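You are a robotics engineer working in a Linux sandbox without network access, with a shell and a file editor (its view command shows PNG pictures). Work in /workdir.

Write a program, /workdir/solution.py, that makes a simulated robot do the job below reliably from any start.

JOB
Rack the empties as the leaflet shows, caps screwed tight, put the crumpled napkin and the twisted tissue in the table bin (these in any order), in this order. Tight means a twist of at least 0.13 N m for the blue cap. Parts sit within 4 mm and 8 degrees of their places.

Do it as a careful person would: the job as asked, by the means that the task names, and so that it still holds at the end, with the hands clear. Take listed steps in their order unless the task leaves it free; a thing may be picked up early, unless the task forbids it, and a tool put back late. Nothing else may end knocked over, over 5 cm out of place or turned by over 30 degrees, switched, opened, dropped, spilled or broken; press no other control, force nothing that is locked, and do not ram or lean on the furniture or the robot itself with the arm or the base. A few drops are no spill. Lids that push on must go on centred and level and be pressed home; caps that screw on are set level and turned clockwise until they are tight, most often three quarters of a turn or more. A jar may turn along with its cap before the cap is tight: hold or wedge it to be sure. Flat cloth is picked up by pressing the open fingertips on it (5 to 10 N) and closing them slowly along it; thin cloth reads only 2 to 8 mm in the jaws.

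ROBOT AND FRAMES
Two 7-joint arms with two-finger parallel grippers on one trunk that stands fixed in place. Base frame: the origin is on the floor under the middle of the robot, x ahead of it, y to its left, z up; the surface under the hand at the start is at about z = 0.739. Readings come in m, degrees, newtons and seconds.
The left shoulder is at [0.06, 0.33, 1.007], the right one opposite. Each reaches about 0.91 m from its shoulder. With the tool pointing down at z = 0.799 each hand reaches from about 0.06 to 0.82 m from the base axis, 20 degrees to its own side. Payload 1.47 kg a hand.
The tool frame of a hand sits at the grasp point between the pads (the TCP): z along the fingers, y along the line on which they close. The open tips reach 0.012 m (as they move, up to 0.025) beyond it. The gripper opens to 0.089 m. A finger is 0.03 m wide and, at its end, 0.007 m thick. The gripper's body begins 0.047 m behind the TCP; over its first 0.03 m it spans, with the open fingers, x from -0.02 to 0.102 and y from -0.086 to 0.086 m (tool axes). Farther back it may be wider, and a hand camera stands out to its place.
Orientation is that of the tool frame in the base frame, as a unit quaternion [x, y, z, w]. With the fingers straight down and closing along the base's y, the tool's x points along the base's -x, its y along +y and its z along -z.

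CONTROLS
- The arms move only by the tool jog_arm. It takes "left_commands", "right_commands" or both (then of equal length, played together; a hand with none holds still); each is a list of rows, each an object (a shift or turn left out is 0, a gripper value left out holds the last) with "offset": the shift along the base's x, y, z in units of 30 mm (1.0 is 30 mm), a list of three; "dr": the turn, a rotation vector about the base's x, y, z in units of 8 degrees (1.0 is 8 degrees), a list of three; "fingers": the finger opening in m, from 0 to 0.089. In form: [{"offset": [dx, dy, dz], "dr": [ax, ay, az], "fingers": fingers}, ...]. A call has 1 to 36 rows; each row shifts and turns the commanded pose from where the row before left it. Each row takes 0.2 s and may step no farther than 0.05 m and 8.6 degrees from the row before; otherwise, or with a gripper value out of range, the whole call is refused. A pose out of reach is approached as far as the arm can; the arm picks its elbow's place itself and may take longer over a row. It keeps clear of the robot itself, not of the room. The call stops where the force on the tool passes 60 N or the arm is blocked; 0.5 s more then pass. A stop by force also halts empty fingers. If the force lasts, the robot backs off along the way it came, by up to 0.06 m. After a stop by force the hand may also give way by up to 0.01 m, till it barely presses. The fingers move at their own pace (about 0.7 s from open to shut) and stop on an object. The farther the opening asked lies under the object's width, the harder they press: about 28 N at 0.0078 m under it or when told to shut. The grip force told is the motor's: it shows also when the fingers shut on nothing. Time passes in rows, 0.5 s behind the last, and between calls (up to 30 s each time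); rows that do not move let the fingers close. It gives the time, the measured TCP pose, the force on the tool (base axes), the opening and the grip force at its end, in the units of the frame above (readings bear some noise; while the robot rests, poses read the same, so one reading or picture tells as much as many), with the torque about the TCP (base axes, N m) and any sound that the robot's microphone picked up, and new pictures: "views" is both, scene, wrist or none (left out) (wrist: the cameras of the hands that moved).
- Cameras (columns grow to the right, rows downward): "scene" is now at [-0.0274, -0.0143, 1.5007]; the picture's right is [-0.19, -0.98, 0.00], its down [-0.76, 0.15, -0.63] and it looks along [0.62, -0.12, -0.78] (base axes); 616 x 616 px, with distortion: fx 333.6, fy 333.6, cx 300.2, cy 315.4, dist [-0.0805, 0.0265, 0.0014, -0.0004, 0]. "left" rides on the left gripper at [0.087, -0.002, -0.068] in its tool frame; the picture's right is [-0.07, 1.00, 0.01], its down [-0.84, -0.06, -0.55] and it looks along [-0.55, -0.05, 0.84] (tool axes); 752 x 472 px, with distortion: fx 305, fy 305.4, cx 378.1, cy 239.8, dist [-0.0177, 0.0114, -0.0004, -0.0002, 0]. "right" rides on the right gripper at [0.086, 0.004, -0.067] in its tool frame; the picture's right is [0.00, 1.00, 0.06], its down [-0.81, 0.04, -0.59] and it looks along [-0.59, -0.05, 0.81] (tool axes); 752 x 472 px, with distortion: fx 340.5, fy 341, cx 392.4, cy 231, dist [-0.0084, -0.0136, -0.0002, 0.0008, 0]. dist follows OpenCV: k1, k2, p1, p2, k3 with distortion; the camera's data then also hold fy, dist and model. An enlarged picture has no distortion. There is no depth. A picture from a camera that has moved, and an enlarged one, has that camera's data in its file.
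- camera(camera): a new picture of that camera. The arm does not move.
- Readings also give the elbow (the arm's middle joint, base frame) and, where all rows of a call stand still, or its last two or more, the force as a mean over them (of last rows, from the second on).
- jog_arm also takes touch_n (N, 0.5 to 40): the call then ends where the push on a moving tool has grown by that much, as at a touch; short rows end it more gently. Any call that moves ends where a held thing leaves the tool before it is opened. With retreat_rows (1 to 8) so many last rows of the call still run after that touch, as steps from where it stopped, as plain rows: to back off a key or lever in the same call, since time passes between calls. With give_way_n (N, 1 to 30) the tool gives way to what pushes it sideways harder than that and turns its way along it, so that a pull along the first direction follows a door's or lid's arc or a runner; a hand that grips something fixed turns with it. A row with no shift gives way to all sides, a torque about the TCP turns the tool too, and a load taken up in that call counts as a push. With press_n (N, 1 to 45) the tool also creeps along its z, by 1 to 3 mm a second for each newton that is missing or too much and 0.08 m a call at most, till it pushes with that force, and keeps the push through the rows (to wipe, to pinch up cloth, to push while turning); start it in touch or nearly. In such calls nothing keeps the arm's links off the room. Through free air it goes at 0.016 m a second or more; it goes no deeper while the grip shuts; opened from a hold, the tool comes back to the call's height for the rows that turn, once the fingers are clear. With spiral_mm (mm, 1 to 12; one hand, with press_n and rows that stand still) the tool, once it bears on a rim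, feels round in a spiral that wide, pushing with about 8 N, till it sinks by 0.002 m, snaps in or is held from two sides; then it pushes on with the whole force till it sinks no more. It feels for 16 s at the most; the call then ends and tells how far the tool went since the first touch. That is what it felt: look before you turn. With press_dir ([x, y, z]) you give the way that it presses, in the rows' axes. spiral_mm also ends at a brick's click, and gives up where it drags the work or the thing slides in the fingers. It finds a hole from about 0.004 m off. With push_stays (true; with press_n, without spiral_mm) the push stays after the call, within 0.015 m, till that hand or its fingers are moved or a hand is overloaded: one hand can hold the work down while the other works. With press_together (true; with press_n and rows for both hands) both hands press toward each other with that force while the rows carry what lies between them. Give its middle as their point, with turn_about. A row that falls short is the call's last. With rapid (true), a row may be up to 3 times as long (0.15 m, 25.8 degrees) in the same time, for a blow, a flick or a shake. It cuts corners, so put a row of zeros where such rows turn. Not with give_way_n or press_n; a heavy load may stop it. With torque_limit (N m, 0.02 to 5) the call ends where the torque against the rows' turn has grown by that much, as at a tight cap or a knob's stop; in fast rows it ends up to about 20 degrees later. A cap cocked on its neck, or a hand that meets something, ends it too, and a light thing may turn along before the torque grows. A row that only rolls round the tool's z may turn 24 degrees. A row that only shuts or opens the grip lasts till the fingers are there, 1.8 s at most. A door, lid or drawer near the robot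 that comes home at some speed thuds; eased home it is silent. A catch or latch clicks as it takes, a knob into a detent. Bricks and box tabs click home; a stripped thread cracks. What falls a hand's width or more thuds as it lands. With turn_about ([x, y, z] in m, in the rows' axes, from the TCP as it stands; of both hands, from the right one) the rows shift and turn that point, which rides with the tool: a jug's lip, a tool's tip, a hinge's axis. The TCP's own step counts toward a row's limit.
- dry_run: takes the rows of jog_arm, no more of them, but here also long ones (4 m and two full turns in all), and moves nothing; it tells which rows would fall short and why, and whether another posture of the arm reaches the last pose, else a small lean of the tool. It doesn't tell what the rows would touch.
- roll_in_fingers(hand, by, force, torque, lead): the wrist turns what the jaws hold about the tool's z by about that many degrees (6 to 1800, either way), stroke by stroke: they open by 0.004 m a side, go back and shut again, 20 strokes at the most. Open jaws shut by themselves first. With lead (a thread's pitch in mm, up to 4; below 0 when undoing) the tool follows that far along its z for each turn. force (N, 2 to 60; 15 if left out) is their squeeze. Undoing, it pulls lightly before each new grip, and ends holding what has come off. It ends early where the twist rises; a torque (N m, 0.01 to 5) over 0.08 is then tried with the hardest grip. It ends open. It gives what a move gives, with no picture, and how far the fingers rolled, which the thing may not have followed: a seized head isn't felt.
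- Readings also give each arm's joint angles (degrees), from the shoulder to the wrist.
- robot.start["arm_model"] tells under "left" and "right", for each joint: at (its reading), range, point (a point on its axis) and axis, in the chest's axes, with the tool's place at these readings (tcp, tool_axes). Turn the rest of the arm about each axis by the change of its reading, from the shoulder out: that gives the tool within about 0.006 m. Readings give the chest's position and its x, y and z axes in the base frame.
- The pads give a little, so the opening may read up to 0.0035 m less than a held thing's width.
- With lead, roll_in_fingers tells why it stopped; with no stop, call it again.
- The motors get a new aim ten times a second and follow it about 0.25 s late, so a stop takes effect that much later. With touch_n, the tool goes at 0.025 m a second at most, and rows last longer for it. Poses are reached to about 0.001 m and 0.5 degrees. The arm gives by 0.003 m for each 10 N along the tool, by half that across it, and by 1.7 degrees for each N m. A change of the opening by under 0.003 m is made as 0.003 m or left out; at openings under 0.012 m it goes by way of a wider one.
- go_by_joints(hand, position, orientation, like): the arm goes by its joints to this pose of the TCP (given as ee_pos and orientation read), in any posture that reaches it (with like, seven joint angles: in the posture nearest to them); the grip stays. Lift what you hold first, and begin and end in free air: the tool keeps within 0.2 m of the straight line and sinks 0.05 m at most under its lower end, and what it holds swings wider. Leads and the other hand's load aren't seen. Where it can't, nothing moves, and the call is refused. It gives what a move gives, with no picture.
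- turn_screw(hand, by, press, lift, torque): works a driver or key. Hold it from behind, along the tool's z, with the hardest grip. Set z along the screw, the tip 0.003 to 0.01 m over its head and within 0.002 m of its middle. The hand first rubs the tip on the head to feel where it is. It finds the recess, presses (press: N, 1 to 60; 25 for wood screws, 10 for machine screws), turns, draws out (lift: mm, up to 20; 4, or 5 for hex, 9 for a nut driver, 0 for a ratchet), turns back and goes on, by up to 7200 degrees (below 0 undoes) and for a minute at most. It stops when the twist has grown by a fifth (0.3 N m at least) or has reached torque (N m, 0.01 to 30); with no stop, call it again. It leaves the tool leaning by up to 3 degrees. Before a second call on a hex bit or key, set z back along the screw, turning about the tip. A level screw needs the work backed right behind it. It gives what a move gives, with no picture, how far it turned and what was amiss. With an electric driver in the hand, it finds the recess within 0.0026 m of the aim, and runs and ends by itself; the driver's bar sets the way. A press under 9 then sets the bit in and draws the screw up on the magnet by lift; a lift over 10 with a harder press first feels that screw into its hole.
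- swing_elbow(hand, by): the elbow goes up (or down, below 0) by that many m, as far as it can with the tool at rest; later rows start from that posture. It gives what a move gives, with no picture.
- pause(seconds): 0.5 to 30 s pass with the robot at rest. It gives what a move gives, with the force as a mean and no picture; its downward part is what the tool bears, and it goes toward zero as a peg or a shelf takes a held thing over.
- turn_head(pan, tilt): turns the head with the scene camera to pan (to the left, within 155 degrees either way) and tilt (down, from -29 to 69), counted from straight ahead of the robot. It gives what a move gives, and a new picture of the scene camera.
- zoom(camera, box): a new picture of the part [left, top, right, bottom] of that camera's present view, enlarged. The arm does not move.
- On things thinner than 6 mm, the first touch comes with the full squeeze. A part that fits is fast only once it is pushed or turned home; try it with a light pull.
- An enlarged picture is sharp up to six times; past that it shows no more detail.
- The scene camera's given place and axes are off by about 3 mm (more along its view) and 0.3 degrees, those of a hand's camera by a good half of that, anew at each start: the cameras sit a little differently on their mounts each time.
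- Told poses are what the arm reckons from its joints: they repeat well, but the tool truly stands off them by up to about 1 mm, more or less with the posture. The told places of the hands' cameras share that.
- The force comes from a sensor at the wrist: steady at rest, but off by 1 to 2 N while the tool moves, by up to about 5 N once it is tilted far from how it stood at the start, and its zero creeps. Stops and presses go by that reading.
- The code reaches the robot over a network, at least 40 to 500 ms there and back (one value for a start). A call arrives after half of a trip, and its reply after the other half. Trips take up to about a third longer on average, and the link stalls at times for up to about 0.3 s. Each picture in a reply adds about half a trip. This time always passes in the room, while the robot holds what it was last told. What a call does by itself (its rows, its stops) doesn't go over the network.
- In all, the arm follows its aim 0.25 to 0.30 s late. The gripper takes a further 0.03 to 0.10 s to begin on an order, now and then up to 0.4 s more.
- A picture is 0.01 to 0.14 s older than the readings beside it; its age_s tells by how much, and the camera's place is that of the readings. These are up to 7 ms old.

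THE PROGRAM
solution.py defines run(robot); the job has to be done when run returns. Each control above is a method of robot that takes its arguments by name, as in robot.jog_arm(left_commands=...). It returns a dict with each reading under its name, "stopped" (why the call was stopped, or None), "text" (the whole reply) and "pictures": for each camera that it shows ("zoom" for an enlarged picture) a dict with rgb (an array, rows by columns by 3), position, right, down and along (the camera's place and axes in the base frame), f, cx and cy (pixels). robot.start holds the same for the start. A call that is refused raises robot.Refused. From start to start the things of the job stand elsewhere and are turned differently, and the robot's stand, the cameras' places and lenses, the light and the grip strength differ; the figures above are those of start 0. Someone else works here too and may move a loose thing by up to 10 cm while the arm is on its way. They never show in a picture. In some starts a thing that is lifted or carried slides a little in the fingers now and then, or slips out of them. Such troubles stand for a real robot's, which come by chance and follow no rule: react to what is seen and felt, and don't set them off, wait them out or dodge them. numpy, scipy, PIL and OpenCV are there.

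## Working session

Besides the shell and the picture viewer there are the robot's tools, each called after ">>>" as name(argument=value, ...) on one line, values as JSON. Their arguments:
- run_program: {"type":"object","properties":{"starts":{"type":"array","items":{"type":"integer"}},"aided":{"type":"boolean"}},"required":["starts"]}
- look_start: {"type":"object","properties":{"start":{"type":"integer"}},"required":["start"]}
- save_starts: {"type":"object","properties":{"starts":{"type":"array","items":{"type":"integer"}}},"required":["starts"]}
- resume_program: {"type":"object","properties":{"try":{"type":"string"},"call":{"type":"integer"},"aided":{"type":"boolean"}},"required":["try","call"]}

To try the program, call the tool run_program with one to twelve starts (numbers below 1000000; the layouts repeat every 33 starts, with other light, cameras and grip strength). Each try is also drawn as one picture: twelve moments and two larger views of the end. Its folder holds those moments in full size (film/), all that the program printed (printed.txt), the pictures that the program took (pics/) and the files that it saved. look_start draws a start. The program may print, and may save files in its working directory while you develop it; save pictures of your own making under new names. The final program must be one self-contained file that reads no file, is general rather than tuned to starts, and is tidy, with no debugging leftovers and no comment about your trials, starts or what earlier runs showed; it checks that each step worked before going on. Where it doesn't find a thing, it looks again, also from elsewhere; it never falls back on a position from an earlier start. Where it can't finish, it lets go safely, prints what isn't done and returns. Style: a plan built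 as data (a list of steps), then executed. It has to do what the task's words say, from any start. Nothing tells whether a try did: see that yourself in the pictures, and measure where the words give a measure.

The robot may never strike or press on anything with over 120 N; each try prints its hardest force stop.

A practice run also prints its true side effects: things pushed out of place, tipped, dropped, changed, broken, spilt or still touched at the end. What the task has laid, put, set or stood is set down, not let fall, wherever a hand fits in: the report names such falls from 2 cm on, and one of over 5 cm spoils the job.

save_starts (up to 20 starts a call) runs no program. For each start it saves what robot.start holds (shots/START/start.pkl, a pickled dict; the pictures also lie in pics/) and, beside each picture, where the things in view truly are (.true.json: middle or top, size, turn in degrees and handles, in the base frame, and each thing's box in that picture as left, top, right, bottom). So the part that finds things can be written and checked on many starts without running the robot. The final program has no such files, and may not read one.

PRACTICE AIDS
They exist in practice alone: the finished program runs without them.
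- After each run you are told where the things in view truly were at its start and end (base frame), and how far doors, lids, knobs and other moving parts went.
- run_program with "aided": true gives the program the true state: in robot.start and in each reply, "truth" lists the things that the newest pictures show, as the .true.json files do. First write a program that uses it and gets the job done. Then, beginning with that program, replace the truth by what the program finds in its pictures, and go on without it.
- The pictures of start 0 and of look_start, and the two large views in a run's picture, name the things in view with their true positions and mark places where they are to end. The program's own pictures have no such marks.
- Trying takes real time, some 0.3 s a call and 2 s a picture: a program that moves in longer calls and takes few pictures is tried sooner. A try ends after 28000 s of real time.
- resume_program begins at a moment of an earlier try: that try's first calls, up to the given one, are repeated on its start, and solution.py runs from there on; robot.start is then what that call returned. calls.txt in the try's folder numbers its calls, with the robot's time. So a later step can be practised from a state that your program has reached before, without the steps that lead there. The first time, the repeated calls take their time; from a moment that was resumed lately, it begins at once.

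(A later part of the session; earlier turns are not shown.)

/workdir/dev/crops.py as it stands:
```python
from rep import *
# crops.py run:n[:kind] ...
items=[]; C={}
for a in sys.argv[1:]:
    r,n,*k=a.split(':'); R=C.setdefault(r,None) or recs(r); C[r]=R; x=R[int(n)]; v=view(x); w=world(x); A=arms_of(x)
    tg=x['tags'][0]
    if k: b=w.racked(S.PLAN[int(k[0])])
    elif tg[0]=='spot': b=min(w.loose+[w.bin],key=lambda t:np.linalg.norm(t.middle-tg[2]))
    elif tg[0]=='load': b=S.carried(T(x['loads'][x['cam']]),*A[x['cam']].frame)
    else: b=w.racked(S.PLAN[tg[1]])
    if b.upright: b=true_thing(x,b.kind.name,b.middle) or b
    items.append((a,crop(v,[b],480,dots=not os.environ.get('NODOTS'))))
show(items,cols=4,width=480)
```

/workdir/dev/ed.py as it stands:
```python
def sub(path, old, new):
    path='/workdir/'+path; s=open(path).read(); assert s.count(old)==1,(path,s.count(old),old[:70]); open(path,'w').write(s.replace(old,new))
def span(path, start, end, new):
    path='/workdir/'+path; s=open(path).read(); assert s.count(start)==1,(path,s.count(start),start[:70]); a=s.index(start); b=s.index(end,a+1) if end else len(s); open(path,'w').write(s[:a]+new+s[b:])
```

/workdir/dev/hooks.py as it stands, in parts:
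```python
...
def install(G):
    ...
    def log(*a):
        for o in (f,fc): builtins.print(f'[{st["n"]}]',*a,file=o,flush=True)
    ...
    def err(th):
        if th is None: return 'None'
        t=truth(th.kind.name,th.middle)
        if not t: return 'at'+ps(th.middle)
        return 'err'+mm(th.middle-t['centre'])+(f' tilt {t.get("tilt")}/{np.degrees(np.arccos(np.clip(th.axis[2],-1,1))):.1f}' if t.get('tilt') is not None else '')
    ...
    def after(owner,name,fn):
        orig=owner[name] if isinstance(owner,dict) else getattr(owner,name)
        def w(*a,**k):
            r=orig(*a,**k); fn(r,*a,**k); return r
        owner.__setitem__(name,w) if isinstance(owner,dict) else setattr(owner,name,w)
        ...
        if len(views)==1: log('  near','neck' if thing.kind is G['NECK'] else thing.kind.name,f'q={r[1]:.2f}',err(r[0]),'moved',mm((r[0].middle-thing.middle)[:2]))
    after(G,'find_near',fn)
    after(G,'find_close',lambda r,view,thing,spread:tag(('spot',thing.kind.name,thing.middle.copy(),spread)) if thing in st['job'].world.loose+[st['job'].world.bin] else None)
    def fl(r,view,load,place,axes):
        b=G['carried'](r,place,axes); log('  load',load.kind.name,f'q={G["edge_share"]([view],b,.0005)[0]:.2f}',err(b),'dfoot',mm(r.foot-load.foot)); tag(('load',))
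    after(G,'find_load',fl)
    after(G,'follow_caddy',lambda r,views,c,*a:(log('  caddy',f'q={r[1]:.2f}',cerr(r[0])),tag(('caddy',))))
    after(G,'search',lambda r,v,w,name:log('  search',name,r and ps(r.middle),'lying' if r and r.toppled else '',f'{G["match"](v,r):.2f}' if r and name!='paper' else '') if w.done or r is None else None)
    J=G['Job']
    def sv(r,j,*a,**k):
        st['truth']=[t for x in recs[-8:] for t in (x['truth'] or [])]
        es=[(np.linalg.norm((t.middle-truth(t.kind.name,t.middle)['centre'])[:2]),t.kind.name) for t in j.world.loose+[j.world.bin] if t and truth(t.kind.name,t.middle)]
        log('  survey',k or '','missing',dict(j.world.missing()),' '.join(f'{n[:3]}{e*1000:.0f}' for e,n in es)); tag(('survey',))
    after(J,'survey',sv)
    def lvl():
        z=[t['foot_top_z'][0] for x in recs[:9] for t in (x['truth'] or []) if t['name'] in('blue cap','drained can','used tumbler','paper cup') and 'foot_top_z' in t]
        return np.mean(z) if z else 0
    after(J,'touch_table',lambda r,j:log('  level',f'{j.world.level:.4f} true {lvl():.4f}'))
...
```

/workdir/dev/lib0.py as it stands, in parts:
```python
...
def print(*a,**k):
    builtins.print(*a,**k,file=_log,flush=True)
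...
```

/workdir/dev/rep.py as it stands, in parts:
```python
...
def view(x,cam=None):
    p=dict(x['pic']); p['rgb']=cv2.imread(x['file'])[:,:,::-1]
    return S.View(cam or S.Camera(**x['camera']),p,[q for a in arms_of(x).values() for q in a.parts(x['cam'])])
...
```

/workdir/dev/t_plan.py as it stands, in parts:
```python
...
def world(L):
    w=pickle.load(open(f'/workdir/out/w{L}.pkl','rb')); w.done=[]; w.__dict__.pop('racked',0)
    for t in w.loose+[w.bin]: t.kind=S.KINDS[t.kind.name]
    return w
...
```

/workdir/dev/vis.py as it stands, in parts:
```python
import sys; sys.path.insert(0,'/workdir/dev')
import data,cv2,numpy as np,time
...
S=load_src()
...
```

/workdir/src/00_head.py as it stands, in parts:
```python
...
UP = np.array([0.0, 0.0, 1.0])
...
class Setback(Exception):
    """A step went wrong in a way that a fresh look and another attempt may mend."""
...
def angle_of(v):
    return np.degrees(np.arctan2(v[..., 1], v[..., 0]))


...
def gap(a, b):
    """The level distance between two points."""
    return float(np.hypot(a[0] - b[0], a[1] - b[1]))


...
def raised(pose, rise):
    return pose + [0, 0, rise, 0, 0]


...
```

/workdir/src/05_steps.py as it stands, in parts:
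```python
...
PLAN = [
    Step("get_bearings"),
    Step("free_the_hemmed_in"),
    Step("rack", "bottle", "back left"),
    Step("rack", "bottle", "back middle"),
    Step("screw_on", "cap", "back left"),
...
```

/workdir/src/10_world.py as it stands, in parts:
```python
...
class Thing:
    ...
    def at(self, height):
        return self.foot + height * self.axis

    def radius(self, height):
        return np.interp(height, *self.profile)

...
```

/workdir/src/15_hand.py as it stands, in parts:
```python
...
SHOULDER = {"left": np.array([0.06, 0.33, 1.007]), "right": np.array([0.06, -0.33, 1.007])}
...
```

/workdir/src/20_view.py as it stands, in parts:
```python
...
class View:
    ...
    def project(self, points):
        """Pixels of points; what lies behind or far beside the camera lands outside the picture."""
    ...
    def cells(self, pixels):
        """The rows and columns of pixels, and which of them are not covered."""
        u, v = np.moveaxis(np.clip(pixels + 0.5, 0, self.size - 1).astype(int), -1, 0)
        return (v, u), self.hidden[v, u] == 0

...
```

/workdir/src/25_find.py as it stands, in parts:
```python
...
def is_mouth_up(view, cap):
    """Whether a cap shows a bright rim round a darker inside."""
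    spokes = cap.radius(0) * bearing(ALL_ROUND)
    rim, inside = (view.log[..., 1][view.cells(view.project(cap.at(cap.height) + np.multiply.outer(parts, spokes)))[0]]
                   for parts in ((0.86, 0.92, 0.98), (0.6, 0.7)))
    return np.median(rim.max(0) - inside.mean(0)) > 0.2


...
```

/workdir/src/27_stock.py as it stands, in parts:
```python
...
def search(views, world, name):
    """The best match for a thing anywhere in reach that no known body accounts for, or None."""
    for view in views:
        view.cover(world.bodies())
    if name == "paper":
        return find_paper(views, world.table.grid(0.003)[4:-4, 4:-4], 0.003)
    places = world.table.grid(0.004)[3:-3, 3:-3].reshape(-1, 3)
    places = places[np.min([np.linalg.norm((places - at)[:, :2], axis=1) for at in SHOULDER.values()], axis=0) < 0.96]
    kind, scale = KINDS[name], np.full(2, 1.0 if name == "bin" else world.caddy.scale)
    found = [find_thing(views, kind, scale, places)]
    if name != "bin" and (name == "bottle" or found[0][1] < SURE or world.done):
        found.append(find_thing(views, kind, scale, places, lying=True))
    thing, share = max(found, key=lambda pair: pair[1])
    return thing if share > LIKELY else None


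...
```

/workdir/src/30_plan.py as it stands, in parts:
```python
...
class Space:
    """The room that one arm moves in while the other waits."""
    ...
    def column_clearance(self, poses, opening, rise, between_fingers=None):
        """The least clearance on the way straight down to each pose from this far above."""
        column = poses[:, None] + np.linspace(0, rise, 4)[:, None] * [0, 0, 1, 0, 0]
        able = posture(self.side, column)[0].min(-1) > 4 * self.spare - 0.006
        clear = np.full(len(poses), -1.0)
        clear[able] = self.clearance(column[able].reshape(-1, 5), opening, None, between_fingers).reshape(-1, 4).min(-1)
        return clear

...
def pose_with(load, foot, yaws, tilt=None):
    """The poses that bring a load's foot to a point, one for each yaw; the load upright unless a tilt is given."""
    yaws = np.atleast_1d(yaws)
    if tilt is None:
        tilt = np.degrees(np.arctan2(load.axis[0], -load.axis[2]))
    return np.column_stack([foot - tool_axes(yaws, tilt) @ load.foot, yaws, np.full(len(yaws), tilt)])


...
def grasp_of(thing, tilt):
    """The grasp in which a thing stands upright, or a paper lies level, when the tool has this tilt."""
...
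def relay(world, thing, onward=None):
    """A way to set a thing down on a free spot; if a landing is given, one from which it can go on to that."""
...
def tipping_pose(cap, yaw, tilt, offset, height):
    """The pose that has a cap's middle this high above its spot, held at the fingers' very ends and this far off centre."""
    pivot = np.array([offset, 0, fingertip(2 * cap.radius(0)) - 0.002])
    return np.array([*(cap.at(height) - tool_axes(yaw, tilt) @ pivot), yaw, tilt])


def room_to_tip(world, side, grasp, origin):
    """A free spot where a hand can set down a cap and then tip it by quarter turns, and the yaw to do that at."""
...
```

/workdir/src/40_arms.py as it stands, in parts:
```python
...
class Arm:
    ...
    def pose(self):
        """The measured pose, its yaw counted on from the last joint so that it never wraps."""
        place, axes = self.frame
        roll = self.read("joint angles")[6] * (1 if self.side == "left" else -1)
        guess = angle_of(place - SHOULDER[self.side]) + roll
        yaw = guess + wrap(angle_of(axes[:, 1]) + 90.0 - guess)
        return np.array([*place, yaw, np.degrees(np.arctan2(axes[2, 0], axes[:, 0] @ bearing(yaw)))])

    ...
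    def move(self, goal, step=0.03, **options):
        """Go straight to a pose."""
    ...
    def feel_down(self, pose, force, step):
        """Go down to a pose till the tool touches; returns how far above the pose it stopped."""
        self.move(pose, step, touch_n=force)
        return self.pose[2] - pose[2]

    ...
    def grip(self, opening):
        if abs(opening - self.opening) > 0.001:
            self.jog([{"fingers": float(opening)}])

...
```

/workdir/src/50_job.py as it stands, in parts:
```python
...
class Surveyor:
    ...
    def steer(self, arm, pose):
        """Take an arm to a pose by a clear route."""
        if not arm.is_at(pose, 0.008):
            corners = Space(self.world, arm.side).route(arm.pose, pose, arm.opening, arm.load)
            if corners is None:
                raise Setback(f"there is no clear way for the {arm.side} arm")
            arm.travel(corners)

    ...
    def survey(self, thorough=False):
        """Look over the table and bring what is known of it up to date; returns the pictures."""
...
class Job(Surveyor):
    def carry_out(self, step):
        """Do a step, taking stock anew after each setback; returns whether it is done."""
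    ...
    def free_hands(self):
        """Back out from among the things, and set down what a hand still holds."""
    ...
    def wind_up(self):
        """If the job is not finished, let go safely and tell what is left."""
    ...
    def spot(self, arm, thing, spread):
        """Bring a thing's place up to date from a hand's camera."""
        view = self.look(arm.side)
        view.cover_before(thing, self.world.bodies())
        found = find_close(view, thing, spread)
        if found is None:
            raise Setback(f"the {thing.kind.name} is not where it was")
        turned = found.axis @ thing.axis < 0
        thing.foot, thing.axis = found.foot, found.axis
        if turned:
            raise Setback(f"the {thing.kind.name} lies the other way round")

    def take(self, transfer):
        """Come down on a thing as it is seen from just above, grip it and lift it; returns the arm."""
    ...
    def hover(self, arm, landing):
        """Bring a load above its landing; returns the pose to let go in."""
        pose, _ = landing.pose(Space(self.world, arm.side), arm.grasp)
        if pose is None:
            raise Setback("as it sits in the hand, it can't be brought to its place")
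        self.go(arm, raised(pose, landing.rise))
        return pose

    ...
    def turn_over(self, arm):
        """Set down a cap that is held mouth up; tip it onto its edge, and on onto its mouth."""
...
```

```bash
cd /workdir/dev && cat > /tmp/e.py <<'E'
import sys; sys.path.insert(0,'/workdir/dev')
from ed import *
F='src/25_find.py'; J='src/50_job.py'; K='src/27_stock.py'
sub(F,'((0.86, 0.92, 0.98), (0.6, 0.7))','((0.85, 0.93), (0.6, 0.7))')
sub(F,'np.median(rim.max(0) - inside.mean(0)) > 0.2','np.percentile(rim.max(0) - inside.mean(0), 30) > 0.18')
sub(K,'''    thing, share = max(found, key=lambda pair: pair[1])
''','''    thing, share = max(found, key=lambda pair: pair[1] + 0.05 * pair[0].upright)
''')
sub(J,'''        if found is None:
            raise Setback(f"the {thing.kind.name} is not where it was")
        turned''','''        if found is None:
            self.world.loose = [other for other in self.world.loose if other is not thing]
            raise Setback(f"the {thing.kind.name} is not where it was")
        turned''')
sub('dev/hooks.py',"    J=G['Job']\n","""    def mu(r,view,cap):
        sp=cap.radius(0)*G['bearing'](G['ALL_ROUND']); rim,ins=(view.log[...,1][view.cells(view.project(cap.at(cap.height)+np.multiply.outer(p,sp)))[0]] for p in ((0.85,0.93),(0.6,0.7)))
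        log('  mouth',r,f'{np.percentile(rim.max(0)-ins.mean(0),30):.2f}',err(cap))
    after(G,'is_mouth_up',mu)
    J=G['Job']
""")
E
python3 /tmp/e.py; cat > exp/topple.py <<'E'


def run(robot):
    job = Job(robot)
    job.carry_out(PLAN[0])
    w = job.world
    mode = int(w.caddy.place[0] * 1000) % 1
    def knock(name):
        thing = [t for t in w.loose if t.kind.name == name and t.upright][0]
        tr = relay(w, thing)
        arm = job.take(tr)
        if name == "cap":
            return arm
        job.hover(arm, tr.landing)
        p = pose_with(arm.load, tr.landing.foot + 0.045 * UP, arm.pose[3], min(arm.pose[4] + 48, 70))[0]
        job.steer(arm, p)
        arm.feel_down(raised(p, -0.035), 2.5, 0.002)
        arm.grip(0.088); arm.grasp = None
        arm.move(raised(arm.pose, 0.12))
        job.survey()
    try:
        job.turn_over(knock("cap"))
        job.survey()
        arm = knock("cap")
        orig, n = Arm.pinch, [0]
        def once(self, *a):
            n[0] += 1
            if n[0] == 2: raise Setback("left on edge")
            orig(self, *a)
        Arm.pinch = once
        try: job.turn_over(arm)
        except Setback as e: print("SETUP", e)
        Arm.pinch = orig
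        job.free_hands(); w.loose.pop(); job.survey()
    except Setback as e:
        print("SETUP", e); job.free_hands(); job.survey()
    for name in ("can", "glass", "cup"):
        try: knock(name)
        except Exception as e:
            print("SETUP", repr(e)); job.free_hands(); job.survey()
    print("SETUP DONE")
    try:
        for step in PLAN[1:]:
            if not job.carry_out(step):
                job.free_hands()
            print("Done:", step)
    finally:
        job.wind_up()
E
./mkexp topple
```

```text
(no output)
```

>>> run_program(starts=[40,41,48], aided=true)

```text
start 40: the program ran to its end; ended at 964 s after 679 calls; force stops 0; side effects: none; picture: runs/021_start40/film.png
truly, at the start (base frame, m): drained bottle middle [0.532, -0.427, 0.828], turned 57.0 degrees; drained bottle middle [0.414, -0.373, 0.771], turned 164.0 degrees; drained can middle [0.422, -0.185, 0.81], turned -49.0 degrees; used tumbler middle [0.484, 0.215, 0.788], turned 67.0 degrees; used tumbler middle [0.557, -0.548, 0.788], turned -165.0 degrees; paper cup middle [0.385, 0.025, 0.781], turned 34.0 degrees; blue cap middle [0.502, 0.069, 0.754], turned 64.0 degrees; blue cap middle [0.348, -0.313, 0.754], turned -101.0 degrees; crumpled napkin middle [0.526, 0.278, 0.76]; twisted tissue middle [0.526, 0.154, 0.758]; table bin middle [0.694, 0.09, 0.815], turned 28.0 degrees; clearing caddy middle [0.606, -0.19, 0.766], turned -57.0 degrees
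truly, at the end (base frame, m): drained bottle middle [0.598, -0.096, 0.833], turned 37.0 degrees; drained bottle middle [0.644, -0.167, 0.833], turned 90.0 degrees; drained can middle [0.688, -0.239, 0.816], turned -79.0 degrees; used tumbler middle [0.53, -0.138, 0.794], turned -23.0 degrees; used tumbler middle [0.576, -0.209, 0.794], turned -156.0 degrees; paper cup middle [0.622, -0.281, 0.787], turned -14.0 degrees; blue cap middle [0.598, -0.096, 0.911], turned 13.0 degrees; blue cap middle [0.644, -0.167, 0.911], turned -79.0 degrees; crumpled napkin middle [0.695, 0.123, 0.768]; twisted tissue middle [0.694, 0.089, 0.766]
SETUP there is no room to turn the cap over
SETUP Setback('there is no clear way for the right arm')
SETUP Setback('there is no clear way for the left arm')
SETUP Setback('there is no clear way for the left arm')
SETUP DONE
Done: free the hemmed in
Done: rack bottle (back left)
Done: rack bottle (back middle)
screw on cap (back left): the cap lay mouth up
Done: screw on cap (back left)
Done: screw on cap (back middle)
Done: rack can (back right)
Done: rack glass (front left)
Done: rack glass (front middle)
Done: rack cup (front right)
Done: throw away paper
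Done: throw away paper
Done: look it over

start 41: the program ran to its end; ended at 888 s after 603 calls; force stops 0; side effects: none; picture: runs/021_start41/film.png
truly, at the start (base frame, m): drained bottle middle [0.679, -0.536, 0.83], turned -34.0 degrees; drained bottle middle [0.497, -0.417, 0.765], turned 171.0 degrees; drained can middle [0.567, -0.49, 0.81], turned -20.0 degrees; used tumbler middle [0.607, 0.318, 0.785], turned 43.0 degrees; used tumbler middle [0.793, -0.221, 0.785], turned 50.0 degrees; paper cup middle [0.454, -0.089, 0.777], turned 90.0 degrees; blue cap middle [0.479, 0.065, 0.746], turned -80.0 degrees; blue cap middle [0.422, 0.039, 0.746], turned -114.0 degrees; crumpled napkin middle [0.526, 0.318, 0.751]; twisted tissue middle [0.542, 0.195, 0.749]; clearing caddy middle [0.633, -0.09, 0.759], turned -88.0 degrees; table bin middle [0.749, 0.209, 0.8], turned 150.0 degrees
truly, at the end (base frame, m): drained bottle middle [0.678, 0.009, 0.836], turned -7.0 degrees; drained bottle middle [0.68, -0.087, 0.836], turned -154.0 degrees; drained can middle [0.686, -0.184, 0.816], turned 10.0 degrees; used tumbler middle [0.593, -0.093, 0.791], turned 2.0 degrees; used tumbler middle [0.589, 0.004, 0.791], turned 60.0 degrees; paper cup middle [0.597, -0.187, 0.783], turned 81.0 degrees; blue cap middle [0.678, 0.009, 0.924], turned -164.0 degrees; blue cap middle [0.68, -0.087, 0.924], turned -156.0 degrees; crumpled napkin middle [0.751, 0.226, 0.758]; table bin top [0.749, 0.209, 0.744], turned 150.0 degrees; twisted tissue middle [0.764, 0.201, 0.756]
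SETUP there is no room to turn the cap over
SETUP Setback('there is no clear way for the right arm')
SETUP Setback('there is no clear way for the right arm')
SETUP Setback('there is no clear way for the right arm')
SETUP DONE
Done: free the hemmed in
Done: rack bottle (back left)
Done: rack bottle (back middle)
Done: screw on cap (back left)
Done: screw on cap (back middle)
Done: rack can (back right)
Done: rack glass (front left)
Done: rack glass (front middle)
rack cup (front right): the cup is not where it was
Done: rack cup (front right)
Done: throw away paper
Done: throw away paper
Done: look it over

start 48: the program ran to its end; ended at 829 s after 567 calls; force stops 0; side effects: none; picture: runs/021_start48/film.png
truly, at the start (base frame, m): drained bottle middle [0.64, -0.595, 0.823], turned 50.0 degrees; drained bottle middle [0.479, -0.403, 0.758], turned -171.0 degrees; drained can middle [0.609, -0.323, 0.803], turned -115.0 degrees; used tumbler middle [0.607, 0.303, 0.778], turned -2.0 degrees; used tumbler middle [0.646, -0.463, 0.778], turned 119.0 degrees; paper cup middle [0.439, 0.027, 0.77], turned -2.0 degrees; blue cap middle [0.418, -0.175, 0.739], turned -104.0 degrees; blue cap middle [0.463, -0.126, 0.739], turned 48.0 degrees; crumpled napkin middle [0.501, 0.286, 0.745]; twisted tissue middle [0.52, 0.163, 0.743]; table bin middle [0.646, 0.162, 0.8], turned -114.0 degrees; clearing caddy middle [0.628, -0.099, 0.753], turned -71.0 degrees
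truly, at the end (base frame, m): drained bottle middle [0.643, 0.009, 0.829], turned 52.0 degrees; drained bottle middle [0.674, -0.082, 0.829], turned 166.0 degrees; drained can middle [0.706, -0.175, 0.809], turned -127.0 degrees; used tumbler middle [0.59, -0.113, 0.785], turned -93.0 degrees; used tumbler middle [0.559, -0.022, 0.785], turned -171.0 degrees; paper cup middle [0.622, -0.202, 0.776], turned -75.0 degrees; blue cap middle [0.674, -0.082, 0.917], turned -76.0 degrees; blue cap middle [0.643, 0.009, 0.917], turned 18.0 degrees; crumpled napkin middle [0.614, 0.148, 0.755]; table bin top [0.646, 0.162, 0.738], turned -114.0 degrees; twisted tissue middle [0.651, 0.166, 0.751]
SETUP there is no room to turn the cap over
SETUP Setback('there is no clear way for the right arm')
SETUP Setback('there is no clear way for the right arm')
SETUP Setback('there is no clear way for the left arm')
SETUP DONE
Done: free the hemmed in
Done: rack bottle (back left)
Done: rack bottle (back middle)
Done: screw on cap (back left)
Done: screw on cap (back middle)
Done: rack can (back right)
Done: rack glass (front left)
Done: rack glass (front middle)
Done: rack cup (front right)
Done: throw away paper
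Done: throw away paper
Done: look it over
```

```bash
cd /workdir; cat > dev/sum <<'E'
#!/usr/bin/env python3
import sys,glob,re
for d in sorted(sum((glob.glob(f'/workdir/runs/{a}*') for a in sys.argv[1:]),[]),key=lambda d:(d[:17],len(d),d)):
    o=[]
    for l in open(d+'/log.txt'):
        w=l.split()
        if len(w)<2: continue
        if w[1]=='transfer': o.append('|'+(w[3][:3]+w[2][0]+w[5][:-2] if len(w)>4 else 'NONE'))
        elif w[1]=='grip' and float(w[-1][:-1])<24: o.append('g'+w[-1][:-1])
        elif w[1]=='down' and not -3<float(w[3])<7 and not (o and [x for x in o if x[0]=='|'][-1:] and [x for x in o if x[0]=='|'][-1].startswith('|cap') and float(w[3])<11): o.append('d'+w[3])
        elif w[1]=='mouth': o.append('m'+w[3])
        elif w[1]=='twist': o.append('t'+w[2].split('/')[0]+'!') if w[6]=='True' else None
        elif w[1]=='TEXT': o.append('<'+' '.join(w[2:])[:40]+'>')
        elif w[1]=='>>' and w[2]!='Done:': o.append('\n   '+l.strip()[:110]+'\n   ')
        elif w[1]=='load' and (m:=re.search(r'err\[(.*?)\].*dfoot \[(.*?)\]',l)):
            e,f=(max(abs(float(x)) for x in g.split()) for g in m.groups())
            if e>3 or f>6: o.append(f'L{w[0]}e{e:.0f}f{f:.0f}')
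        elif w[1]=='END': o.append(' '.join(w[6:]))
        elif 'Error' in l: o.append(l)
    print(d.split('/')[-1],' '.join(o))
E
chmod +x dev/sum; dev/sum 021; cat > /tmp/a.py <<'E'
import sys; sys.path.insert(0,'/workdir/dev')
from t_plan import *
for L in range(0,20):
    w=world(L); w.loose=[t for t in w.loose if t.kind.name!='bottle']; w.done=S.PLAN[:4]
    cap=[t for t in w.loose if t.kind.name=='cap'][0]; w.loose.remove(cap); g=S.grasp_of(cap,0.); o=[]
    for side in S.SIDES:
        try: s,y=S.room_to_tip(w,side,g,cap.foot); o.append(f'{S.gap(s,S.SHOULDER[side]):.2f}/{y-S.angle_of(s-S.SHOULDER[side]):.0f}')
        except S.Setback: o.append('-')
    print(L,*o,end='; ')
w.loose=[]; w.bin=w.caddy=w.leaflet=None; w.done=[]; sp=S.Space(w,'left',spare=S.SPARE); print()
for r in np.arange(.3,.7,.04):
    cap.foot=np.array([.06+r,.33,w.level]); yaws=np.arange(0,131,10.)
    sw=np.array([[S.tipping_pose(cap,y,t,-.005,.012) for t in np.linspace(*S.TIPPING,5)] for y in yaws])
    print(f'{r:.2f}',*(''.join('.x'[int(c<=0)] for c in row) for row in sp.column_clearance(sw.reshape(-1,5),g.opening,.05).reshape(-1,5)))
E
python3 /tmp/a.py
```

```text
021_start40 d12.5 d7.7 
   [149] >> SETUP there is no room to turn the cap over
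    g3.4 g0.1 g4.8 
   [189] >> SETUP Setback('there is no clear way for the right arm')
    g18.6 
   [226] >> SETUP Setback('there is no clear way for the left arm')
    g4.9 
   [260] >> SETUP Setback('there is no clear way for the left arm')
    
   [282] >> SETUP DONE
    |botr0 g5.3 |botr65 g2.8 g0.1 g6.6 |botr0 g6.7 |capr0 m0.26 
   [413] >> screw on cap (back left): the cap lay mouth up
    |capr0 m-0.08 t99! t6! |capr8 m-0.14 L[481]e2f7 t95! t6! |canr0 g3.6 |glal-10 g19.0 |glar0 g18.8 |cupr0 g3.3 |papl0 g10.2 g0.0 |papl0 g12.7 g0.0 real 923 cpu 81 clock 963.0
021_start41 d14.8 
   [83] >> SETUP there is no room to turn the cap over
    g2.9 g0.1 g4.5 
   [122] >> SETUP Setback('there is no clear way for the right arm')
    g19.2 
   [162] >> SETUP Setback('there is no clear way for the right arm')
    g3.4 
   [203] >> SETUP Setback('there is no clear way for the right arm')
    L[210]e13f23 L[212]e34f22 L[214]e35f1 
   [231] >> SETUP DONE
    |botr16 g4.6 g0.1 g6.2 |botr-65 g2.2 g0.1 g3.5 g0.1 g4.0 g0.0 g6.7 L[275]e9f10 L[282]e10f0 |botr8 g3.5 g0.1 g6.9 |capr16 m-0.09 t15! t8! |capr0 m-0.08 t62! t10! |canr0 g4.0 |glal16 g18.4 |glal8 g18.9 |cupr8 
   [508] >> rack cup (front right): the cup is not where it was
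    |cupr16 g2.9 |papl0 g11.6 g0.1 |papl0 g15.4 g0.1 real 838 cpu 70 clock 886.7
021_start48 d10.6 
   [83] >> SETUP there is no room to turn the cap over
    L[86]e3f1 g4.4 
   [121] >> SETUP Setback('there is no clear way for the right arm')
    g3.2 g0.1 g16.6 
   [158] >> SETUP Setback('there is no clear way for the right arm')
    g2.8 
   [194] >> SETUP Setback('there is no clear way for the left arm')
    
   [216] >> SETUP DONE
    |botr8 g6.1 |botr-65 g3.5 g0.0 g5.1 |botr0 g5.7 |capl0 m-0.08 t121! t12! |capr8 m-0.10 t125! t11! |canr0 g10.6 |glar8 g3.7 g0.1 g16.1 |glal0 g18.5 |cupr8 g2.8 |papl8 g16.4 g0.0 |papl-10 g12.6 g0.1 real 808 cpu 67 clock 828.2
0 - 0.48/100; 1 0.53/-100 -; 2 0.53/100 0.44/110; 3 0.66/-80 0.46/-100; 4 0.56/-110 0.42/-100; 5 0.62/90 0.43/-100; 6 0.49/-100 0.51/110; 7 0.59/-100 0.57/-100; 8 0.43/100 -; 9 0.53/110 0.59/-100; 10 0.64/-80 0.64/80; 11 0.52/-110 0.56/-110; 12 - 0.44/-100; 13 - 0.44/-90; 14 0.54/-100 0.43/-100; 15 - 0.43/-100; 16 0.46/-90 0.62/-90; 17 0.48/-100 0.47/100; 18 0.54/-100 0.44/-100; 19 - 0.43/100; 
0.30 xxx.. xxx.. xxx.. xxxx. xxxx. xxxx. xxxx. xxxx. xxxx. x.xx. x.xxx x.xxx xxxxx xxxxx
0.34 xxx.. xxx.. xxx.. xxx.. xxx.. xxx.. xxx.. xxx.. xxx.. x.... x..xx x..xx xx.xx xx.xx
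0.38 xxx.. xxx.. xxx.. xxx.. xxx.. xx... xx... xx... xx... x.... x.... x...x x...x xx..x
0.42 xxx.. xxx.. xxx.. xxx.. xx... xx... xx... xx... x.... x.... ..... ....x x...x x...x
0.46 xxx.. xxx.. xxx.. xx... xx... xx... xx... xx... x.... ..... ..... ..... ....x ....x
0.50 xxx.. xxx.. xx... xx... xx... xx... xx... x.... x.... ..... ..... ..... ....x ....x
0.54 xx... xx... xx... xx... xx... xx... xx... x.... x.... ..... ..... ..... ..... x...x
0.58 xx..x xx..x xx..x xx..x xx... xx... x.... x.... ..... ..... ..... x.... x.... x....
0.62 xx..x xx..x xx..x xx..x xx..x x...x x...x x.... ..... ..... x.... x.... xx... xx...
0.66 xx.xx xx.xx xx.xx xx..x x...x x...x x...x ....x ..... x.... x.... xx... xx... xx...
```

```bash
cd /workdir && grep -h -B1 " grip " runs/021*/log.txt | grep -A1 "near can" | grep -v "^--" | cut -c1-100; grep -E "^\[(19[5-9]|20[0-9]|21[0-9]|23[01]|27[0-9]|28[0-9]|50[0-9])\]" runs/021_start41/log.txt | cut -c1-130; cd dev; python3 crops.py 021_start41:203 021_start41:210 021_start41:212 021_start41:275 021_start41:282 $(grep mouth ../runs/021_start40/log.txt | sed -E 's/^\[([0-9]+)\].*/021_start40:\1/')
```

```text
[183]   near can q=0.82 at(0.422 -0.184 0.810) moved [-0.3 -0.1]
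[184]   grip 48.0 -> 49.7 3.4N
[518]   near can q=0.84 err[0.4 0.5 -0.2] tilt 0/0.0 moved [-0.7 -0.0]
[519]   grip 48.0 -> 49.7 3.6N
[114]   near can q=0.85 err[0.4 -0.4 -0.5] tilt 0/0.0 moved [-0.7 0.3]
[115]   grip 54.6 -> 56.0 2.9N
[429]   near can q=0.88 err[0.8 -0.7 -0.5] tilt 0/0.0 moved [-1.3 0.4]
[430]   grip 54.6 -> 56.0 4.0N
[115]   near can q=0.87 err[-2.2 -0.4 -0.0] tilt 0/0.0 moved [-2.4 0.6]
[116]   grip 54.3 -> 56.0 4.4N
[409]   near can q=0.88 err[-1.6 -1.4 -0.0] tilt 0/0.0 moved [-2.6 0.3]
[410]   grip 54.3 -> 55.6 10.6N
[195]   grip 56.3 -> 57.2 3.4N
[197]   load cup q=0.81 err[-1.5 -1.1 -0.2] tilt 0/0.8 dfoot [1.0 0.4 0.3]
[203] >> SETUP Setback('there is no clear way for the right arm')
[204]   load cup q=0.80 err[-1.4 -0.8 0.2] tilt 1/0.5 dfoot [0.2 -0.0 0.4]
[210]   load cup q=0.75 err[-4.5 -5.7 -13.2] tilt 4/1.2 dfoot [-4.4 -1.2 23.2]
[212]   load cup q=0.54 err[7.8 0.0 -33.6] tilt 5/11.3 dfoot [22.2 1.0 0.2]
[214]   load cup q=0.57 err[2.9 -3.1 -35.3] tilt 11/0.2 dfoot [-0.1 0.2 0.8]
[216]   down short 0.5
[231]   caddy q=0.99 (0.633 -0.091 0.738) 2.5 1.071
[231]   survey  missing {} bot1 bot1 pap6 pap3 cap1 gla1 cap1 can2 gla0 cup1
[231] >> SETUP DONE
[231] >> Done: free the hemmed in
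[231]   transfer right bottle tilt 16.0 pick(0.676 -0.536 0.933 -20 16) -> Stand(0.677 0.008 0.744)
[270]   grip 60.4 -> 60.0 0.1N
[271]   grip 53.9 -> 56.0 4.0N
[272]   grip 60.0 -> 59.6 0.0N
[273]   grip 53.1 -> 55.6 6.7N
[275]   load bottle q=0.48 err[-2.4 -9.4 -3.9] tilt 92/87.4 dfoot [3.1 0.1 10.0]
[282]   load bottle q=0.36 err[-2.5 -1.8 -9.5] tilt 4/0.3 dfoot [-0.5 0.5 0.4]
[286]   down short 0.4
[288]   transfer right bottle tilt 8.0 pick(0.448 -0.321 0.934 0 8) -> Stand(0.682 -0.089 0.744)
[506]   !!NEW paper cup (0.462 -0.011 0.777) 0 78
[506]   near cup q=0.50 err[-31.5 -78.9 -0.7] tilt 0/0.0 moved [-24.8 5.8]
[508]   near cup q=0.45 err[-52.1 -75.2 -0.7] tilt 0/0.0 moved [-20.6 3.7]
[508] >> rack cup (front right): the cup is not where it wasTraceback (most recent call last):
  File "/workdir/dev/crops.py", line 5, in <module>
    r,n,*k=a.split(':'); R=C.setdefault(r,None) or recs(r); C[r]=R; x=R[int(n)]; v=view(x); w=world(x); A=arms_of(x)
                                                                      ~^^^^^^^^
KeyError: 203
```

View /workdir/out/a.png

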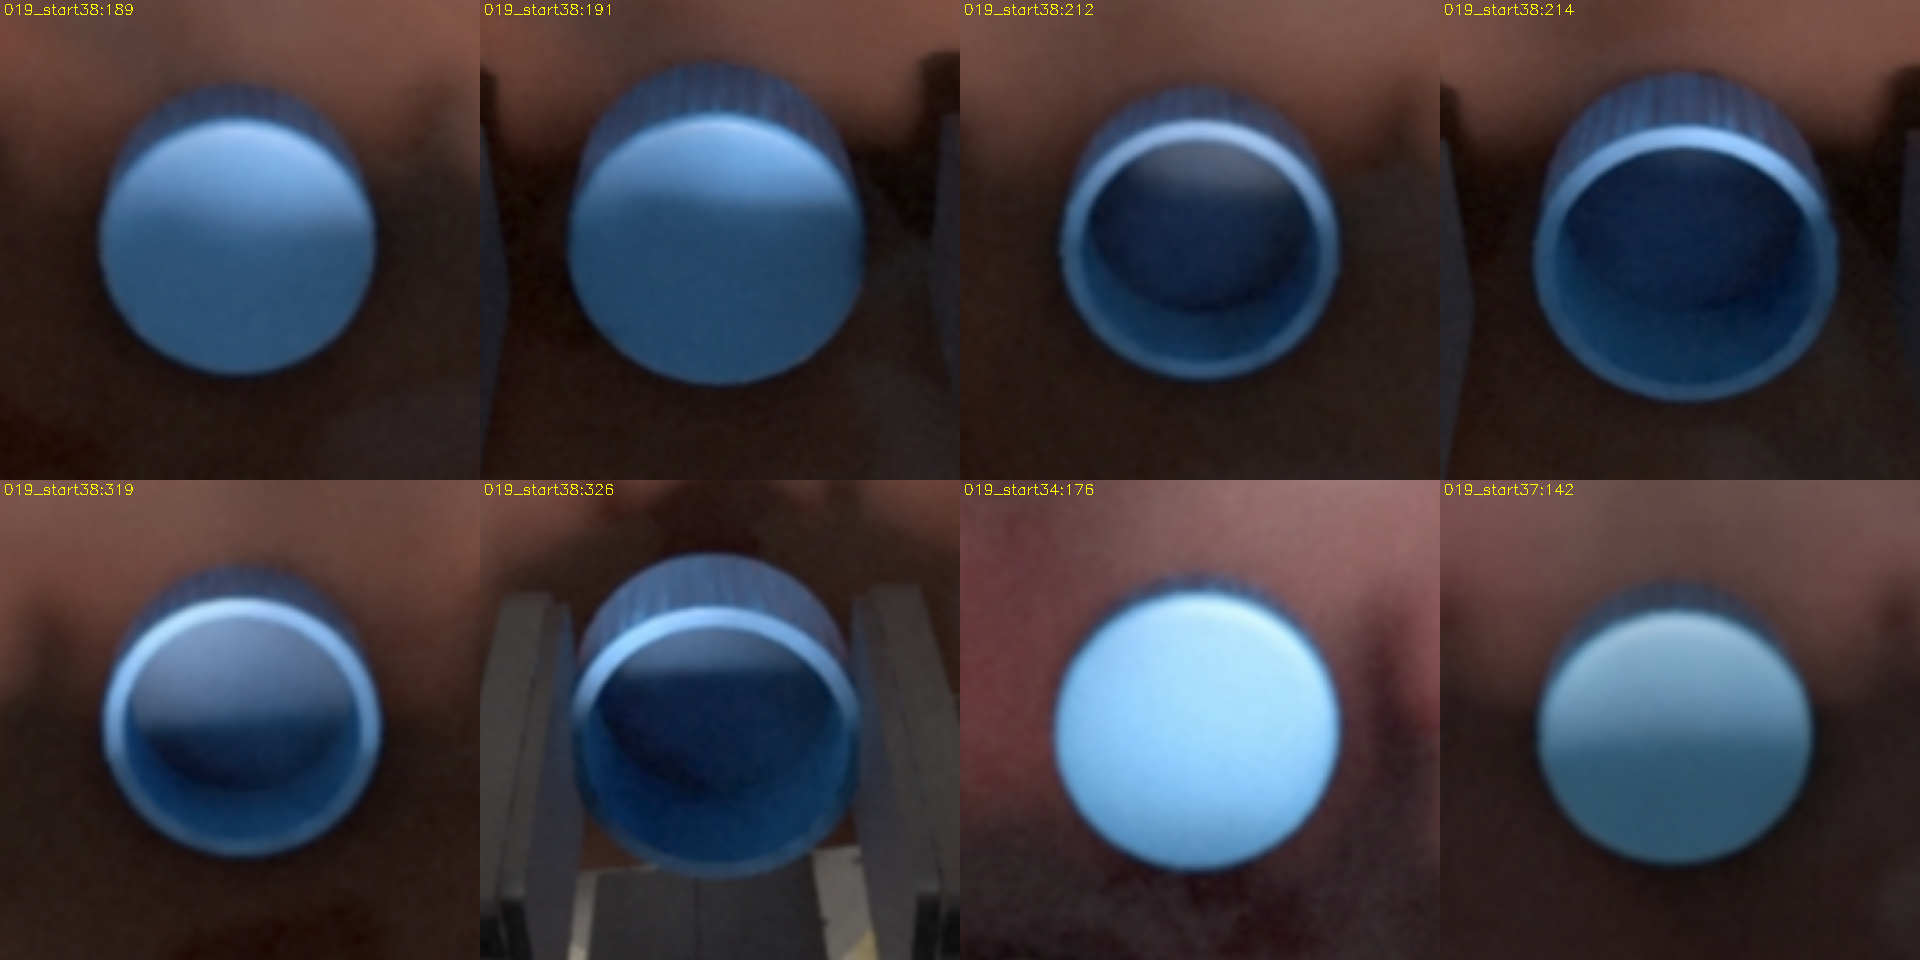

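```bash
cd /workdir/dev; sed -i 's/show(items,cols=4,width=480)/show(items,cols=4,width=400)/' crops.py; python3 crops.py 021_start41:204 021_start41:210 021_start41:212 021_start41:214 021_start41:275 021_start41:282 021_start41:506 $(grep mouth ../runs/021_start40/log.txt | head -1| sed -E 's/^\[([0-9]+)\].*/021_start40:\1/'); grep -E "^\[(20[5-9]|21[0-7])\] [0-9]" ../runs/021_start41/moves.txt | sed -E 's/ q \[.*//; s/T \[[^]]*\]//'; grep -E "^\[(40[7-9]|41[0-3])\] [0-9]" ../runs/021_start48/moves.txt | sed -E 's/ q \[.*//; s/T \[[^]]*\]//'; cat t_slide.py
```

```text
[205] 287.4 r 4r  (0.480 -0.271 0.961 10 -1) F [0.2, 0.3, -0.3]  w 0.0572 2.7
[206] 288.8 r 4r  (0.480 -0.271 1.057 10 -1) F [0.1, 0.2, -0.2]  w 0.0572 2.2
[207] 290.6 r 6r  (0.466 -0.094 1.058 30 -1) F [0.3, 0.6, -0.1]  w 0.0572 3.2
[208] 292.1 r 4r  (0.467 -0.095 0.961 30 -1) F [0.2, 0.2, 0.1]  w 0.0572 2.2
[209] 293.5 r 4r  (0.466 -0.094 0.864 30 -1) F [0.2, 0.2, 0.4]  w 0.0588 1.2
[211] 294.8 r 1r  (0.470 -0.094 0.886 30 -0) F [0.2, 0.4, -0.2]  w 0.0564 1.6
[213] 296.2 r 2r  (0.467 -0.094 0.889 30 -11) F [0.0, 0.5, -0.3]  w 0.0564 2.0
[215] 300.2 r 15r {'touch_n': 3.0} (0.467 -0.094 0.845 30 -11) F [0.4, 0.4, -0.2]  w 0.0564 2.0
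[216] 303.0 r 11r {'touch_n': 2.5} (0.468 -0.094 0.836 30 -11) F [0.2, 0.4, 0.0]  w 0.0564 1.8
[217] 304.0 r 1r  (0.467 -0.094 0.835 30 -11) F [0.1, 0.4, 0.0]  w 0.0736 0.0
[407] 599.8 r 1r  (0.491 -0.220 0.932 10 0) F [-0.3, 0.6, 0.1]  w 0.0736 0.1
[408] 603.0 r 13r {'touch_n': 4.0} (0.491 -0.220 0.867 10 -0) F [-0.2, 0.4, 0.0]  w 0.0736 0.0
[410] 604.2 r 1r  (0.491 -0.220 0.867 10 -0) F [0.3, 0.4, 0.1]  w 0.0556 10.6
[411] 605.4 r 3r  (0.491 -0.220 0.932 10 -0) F [0.1, 0.5, -0.4]  w 0.0556 3.3
[413] 607.2 r 4r  (0.491 -0.220 1.052 10 -0) F [-0.2, 0.6, -0.3]  w 0.0556 4.1
from rep import *
from collections import defaultdict
runs=[a for a in sys.argv[1:] if a[0]=='0']; kinds=[a for a in sys.argv[1:] if a[0]!='0']; out=defaultdict(list); cnt=defaultdict(int)
for r in runs:
    for n,x in recs(r).items():
        if ('load',) not in x.get('tags',[]) or not x['truth']: continue
        a=arms_of(x)[x['cam']]; L=T(x['loads'][x['cam']]); b=S.carried(L,*a.frame); k=L.kind.name
        t=true_thing(x,k,b.middle)
        if (kinds and k not in kinds) or not t or t.t['tilt']>1: continue
        if k=='bottle' and abs(L.foot@L.axis)<.8*L.height: k='bottleL'
        cnt[r,k]+=1
        if cnt[r,k]>6: continue
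        v=view(x); L0=S.as_load(t,*a.frame); up=S.UP@a.frame[1]; o=np.cross([0,1,0],up)
        for name,d,sw in (('none',0*up,0),('down3',.003*up,0),('down8',.008*up,0),('out3',.003*o,0),('in5',-.005*o,0),('swing6',0*up,6)):
            Rr=Rotation.from_rotvec([0,sw,0],degrees=True); P=np.array([0,0,.012])
            f=S.carried(S.find_load(v,replace(L0,foot=P+Rr.apply(L0.foot-P)+d,axis=Rr.apply(L0.axis)),*a.frame),*a.frame); e=(f.middle-t.middle)*1000
            out[k,name].append((e@S.bearing(a.pose[3]),e[2],np.degrees(np.arcsin(f.axis@S.bearing(a.pose[3])))))
for k in sorted({k for k,_ in out}):
    print(f'{k:8}',len(out[k,'none']),' | '.join(nm+' '+' '.join(f'{m:.1f}±{s:.1f}' for m,s in zip(np.mean(out[kk,nm],0),np.std(out[kk,nm],0))) for kk,nm in out if kk==k))
```

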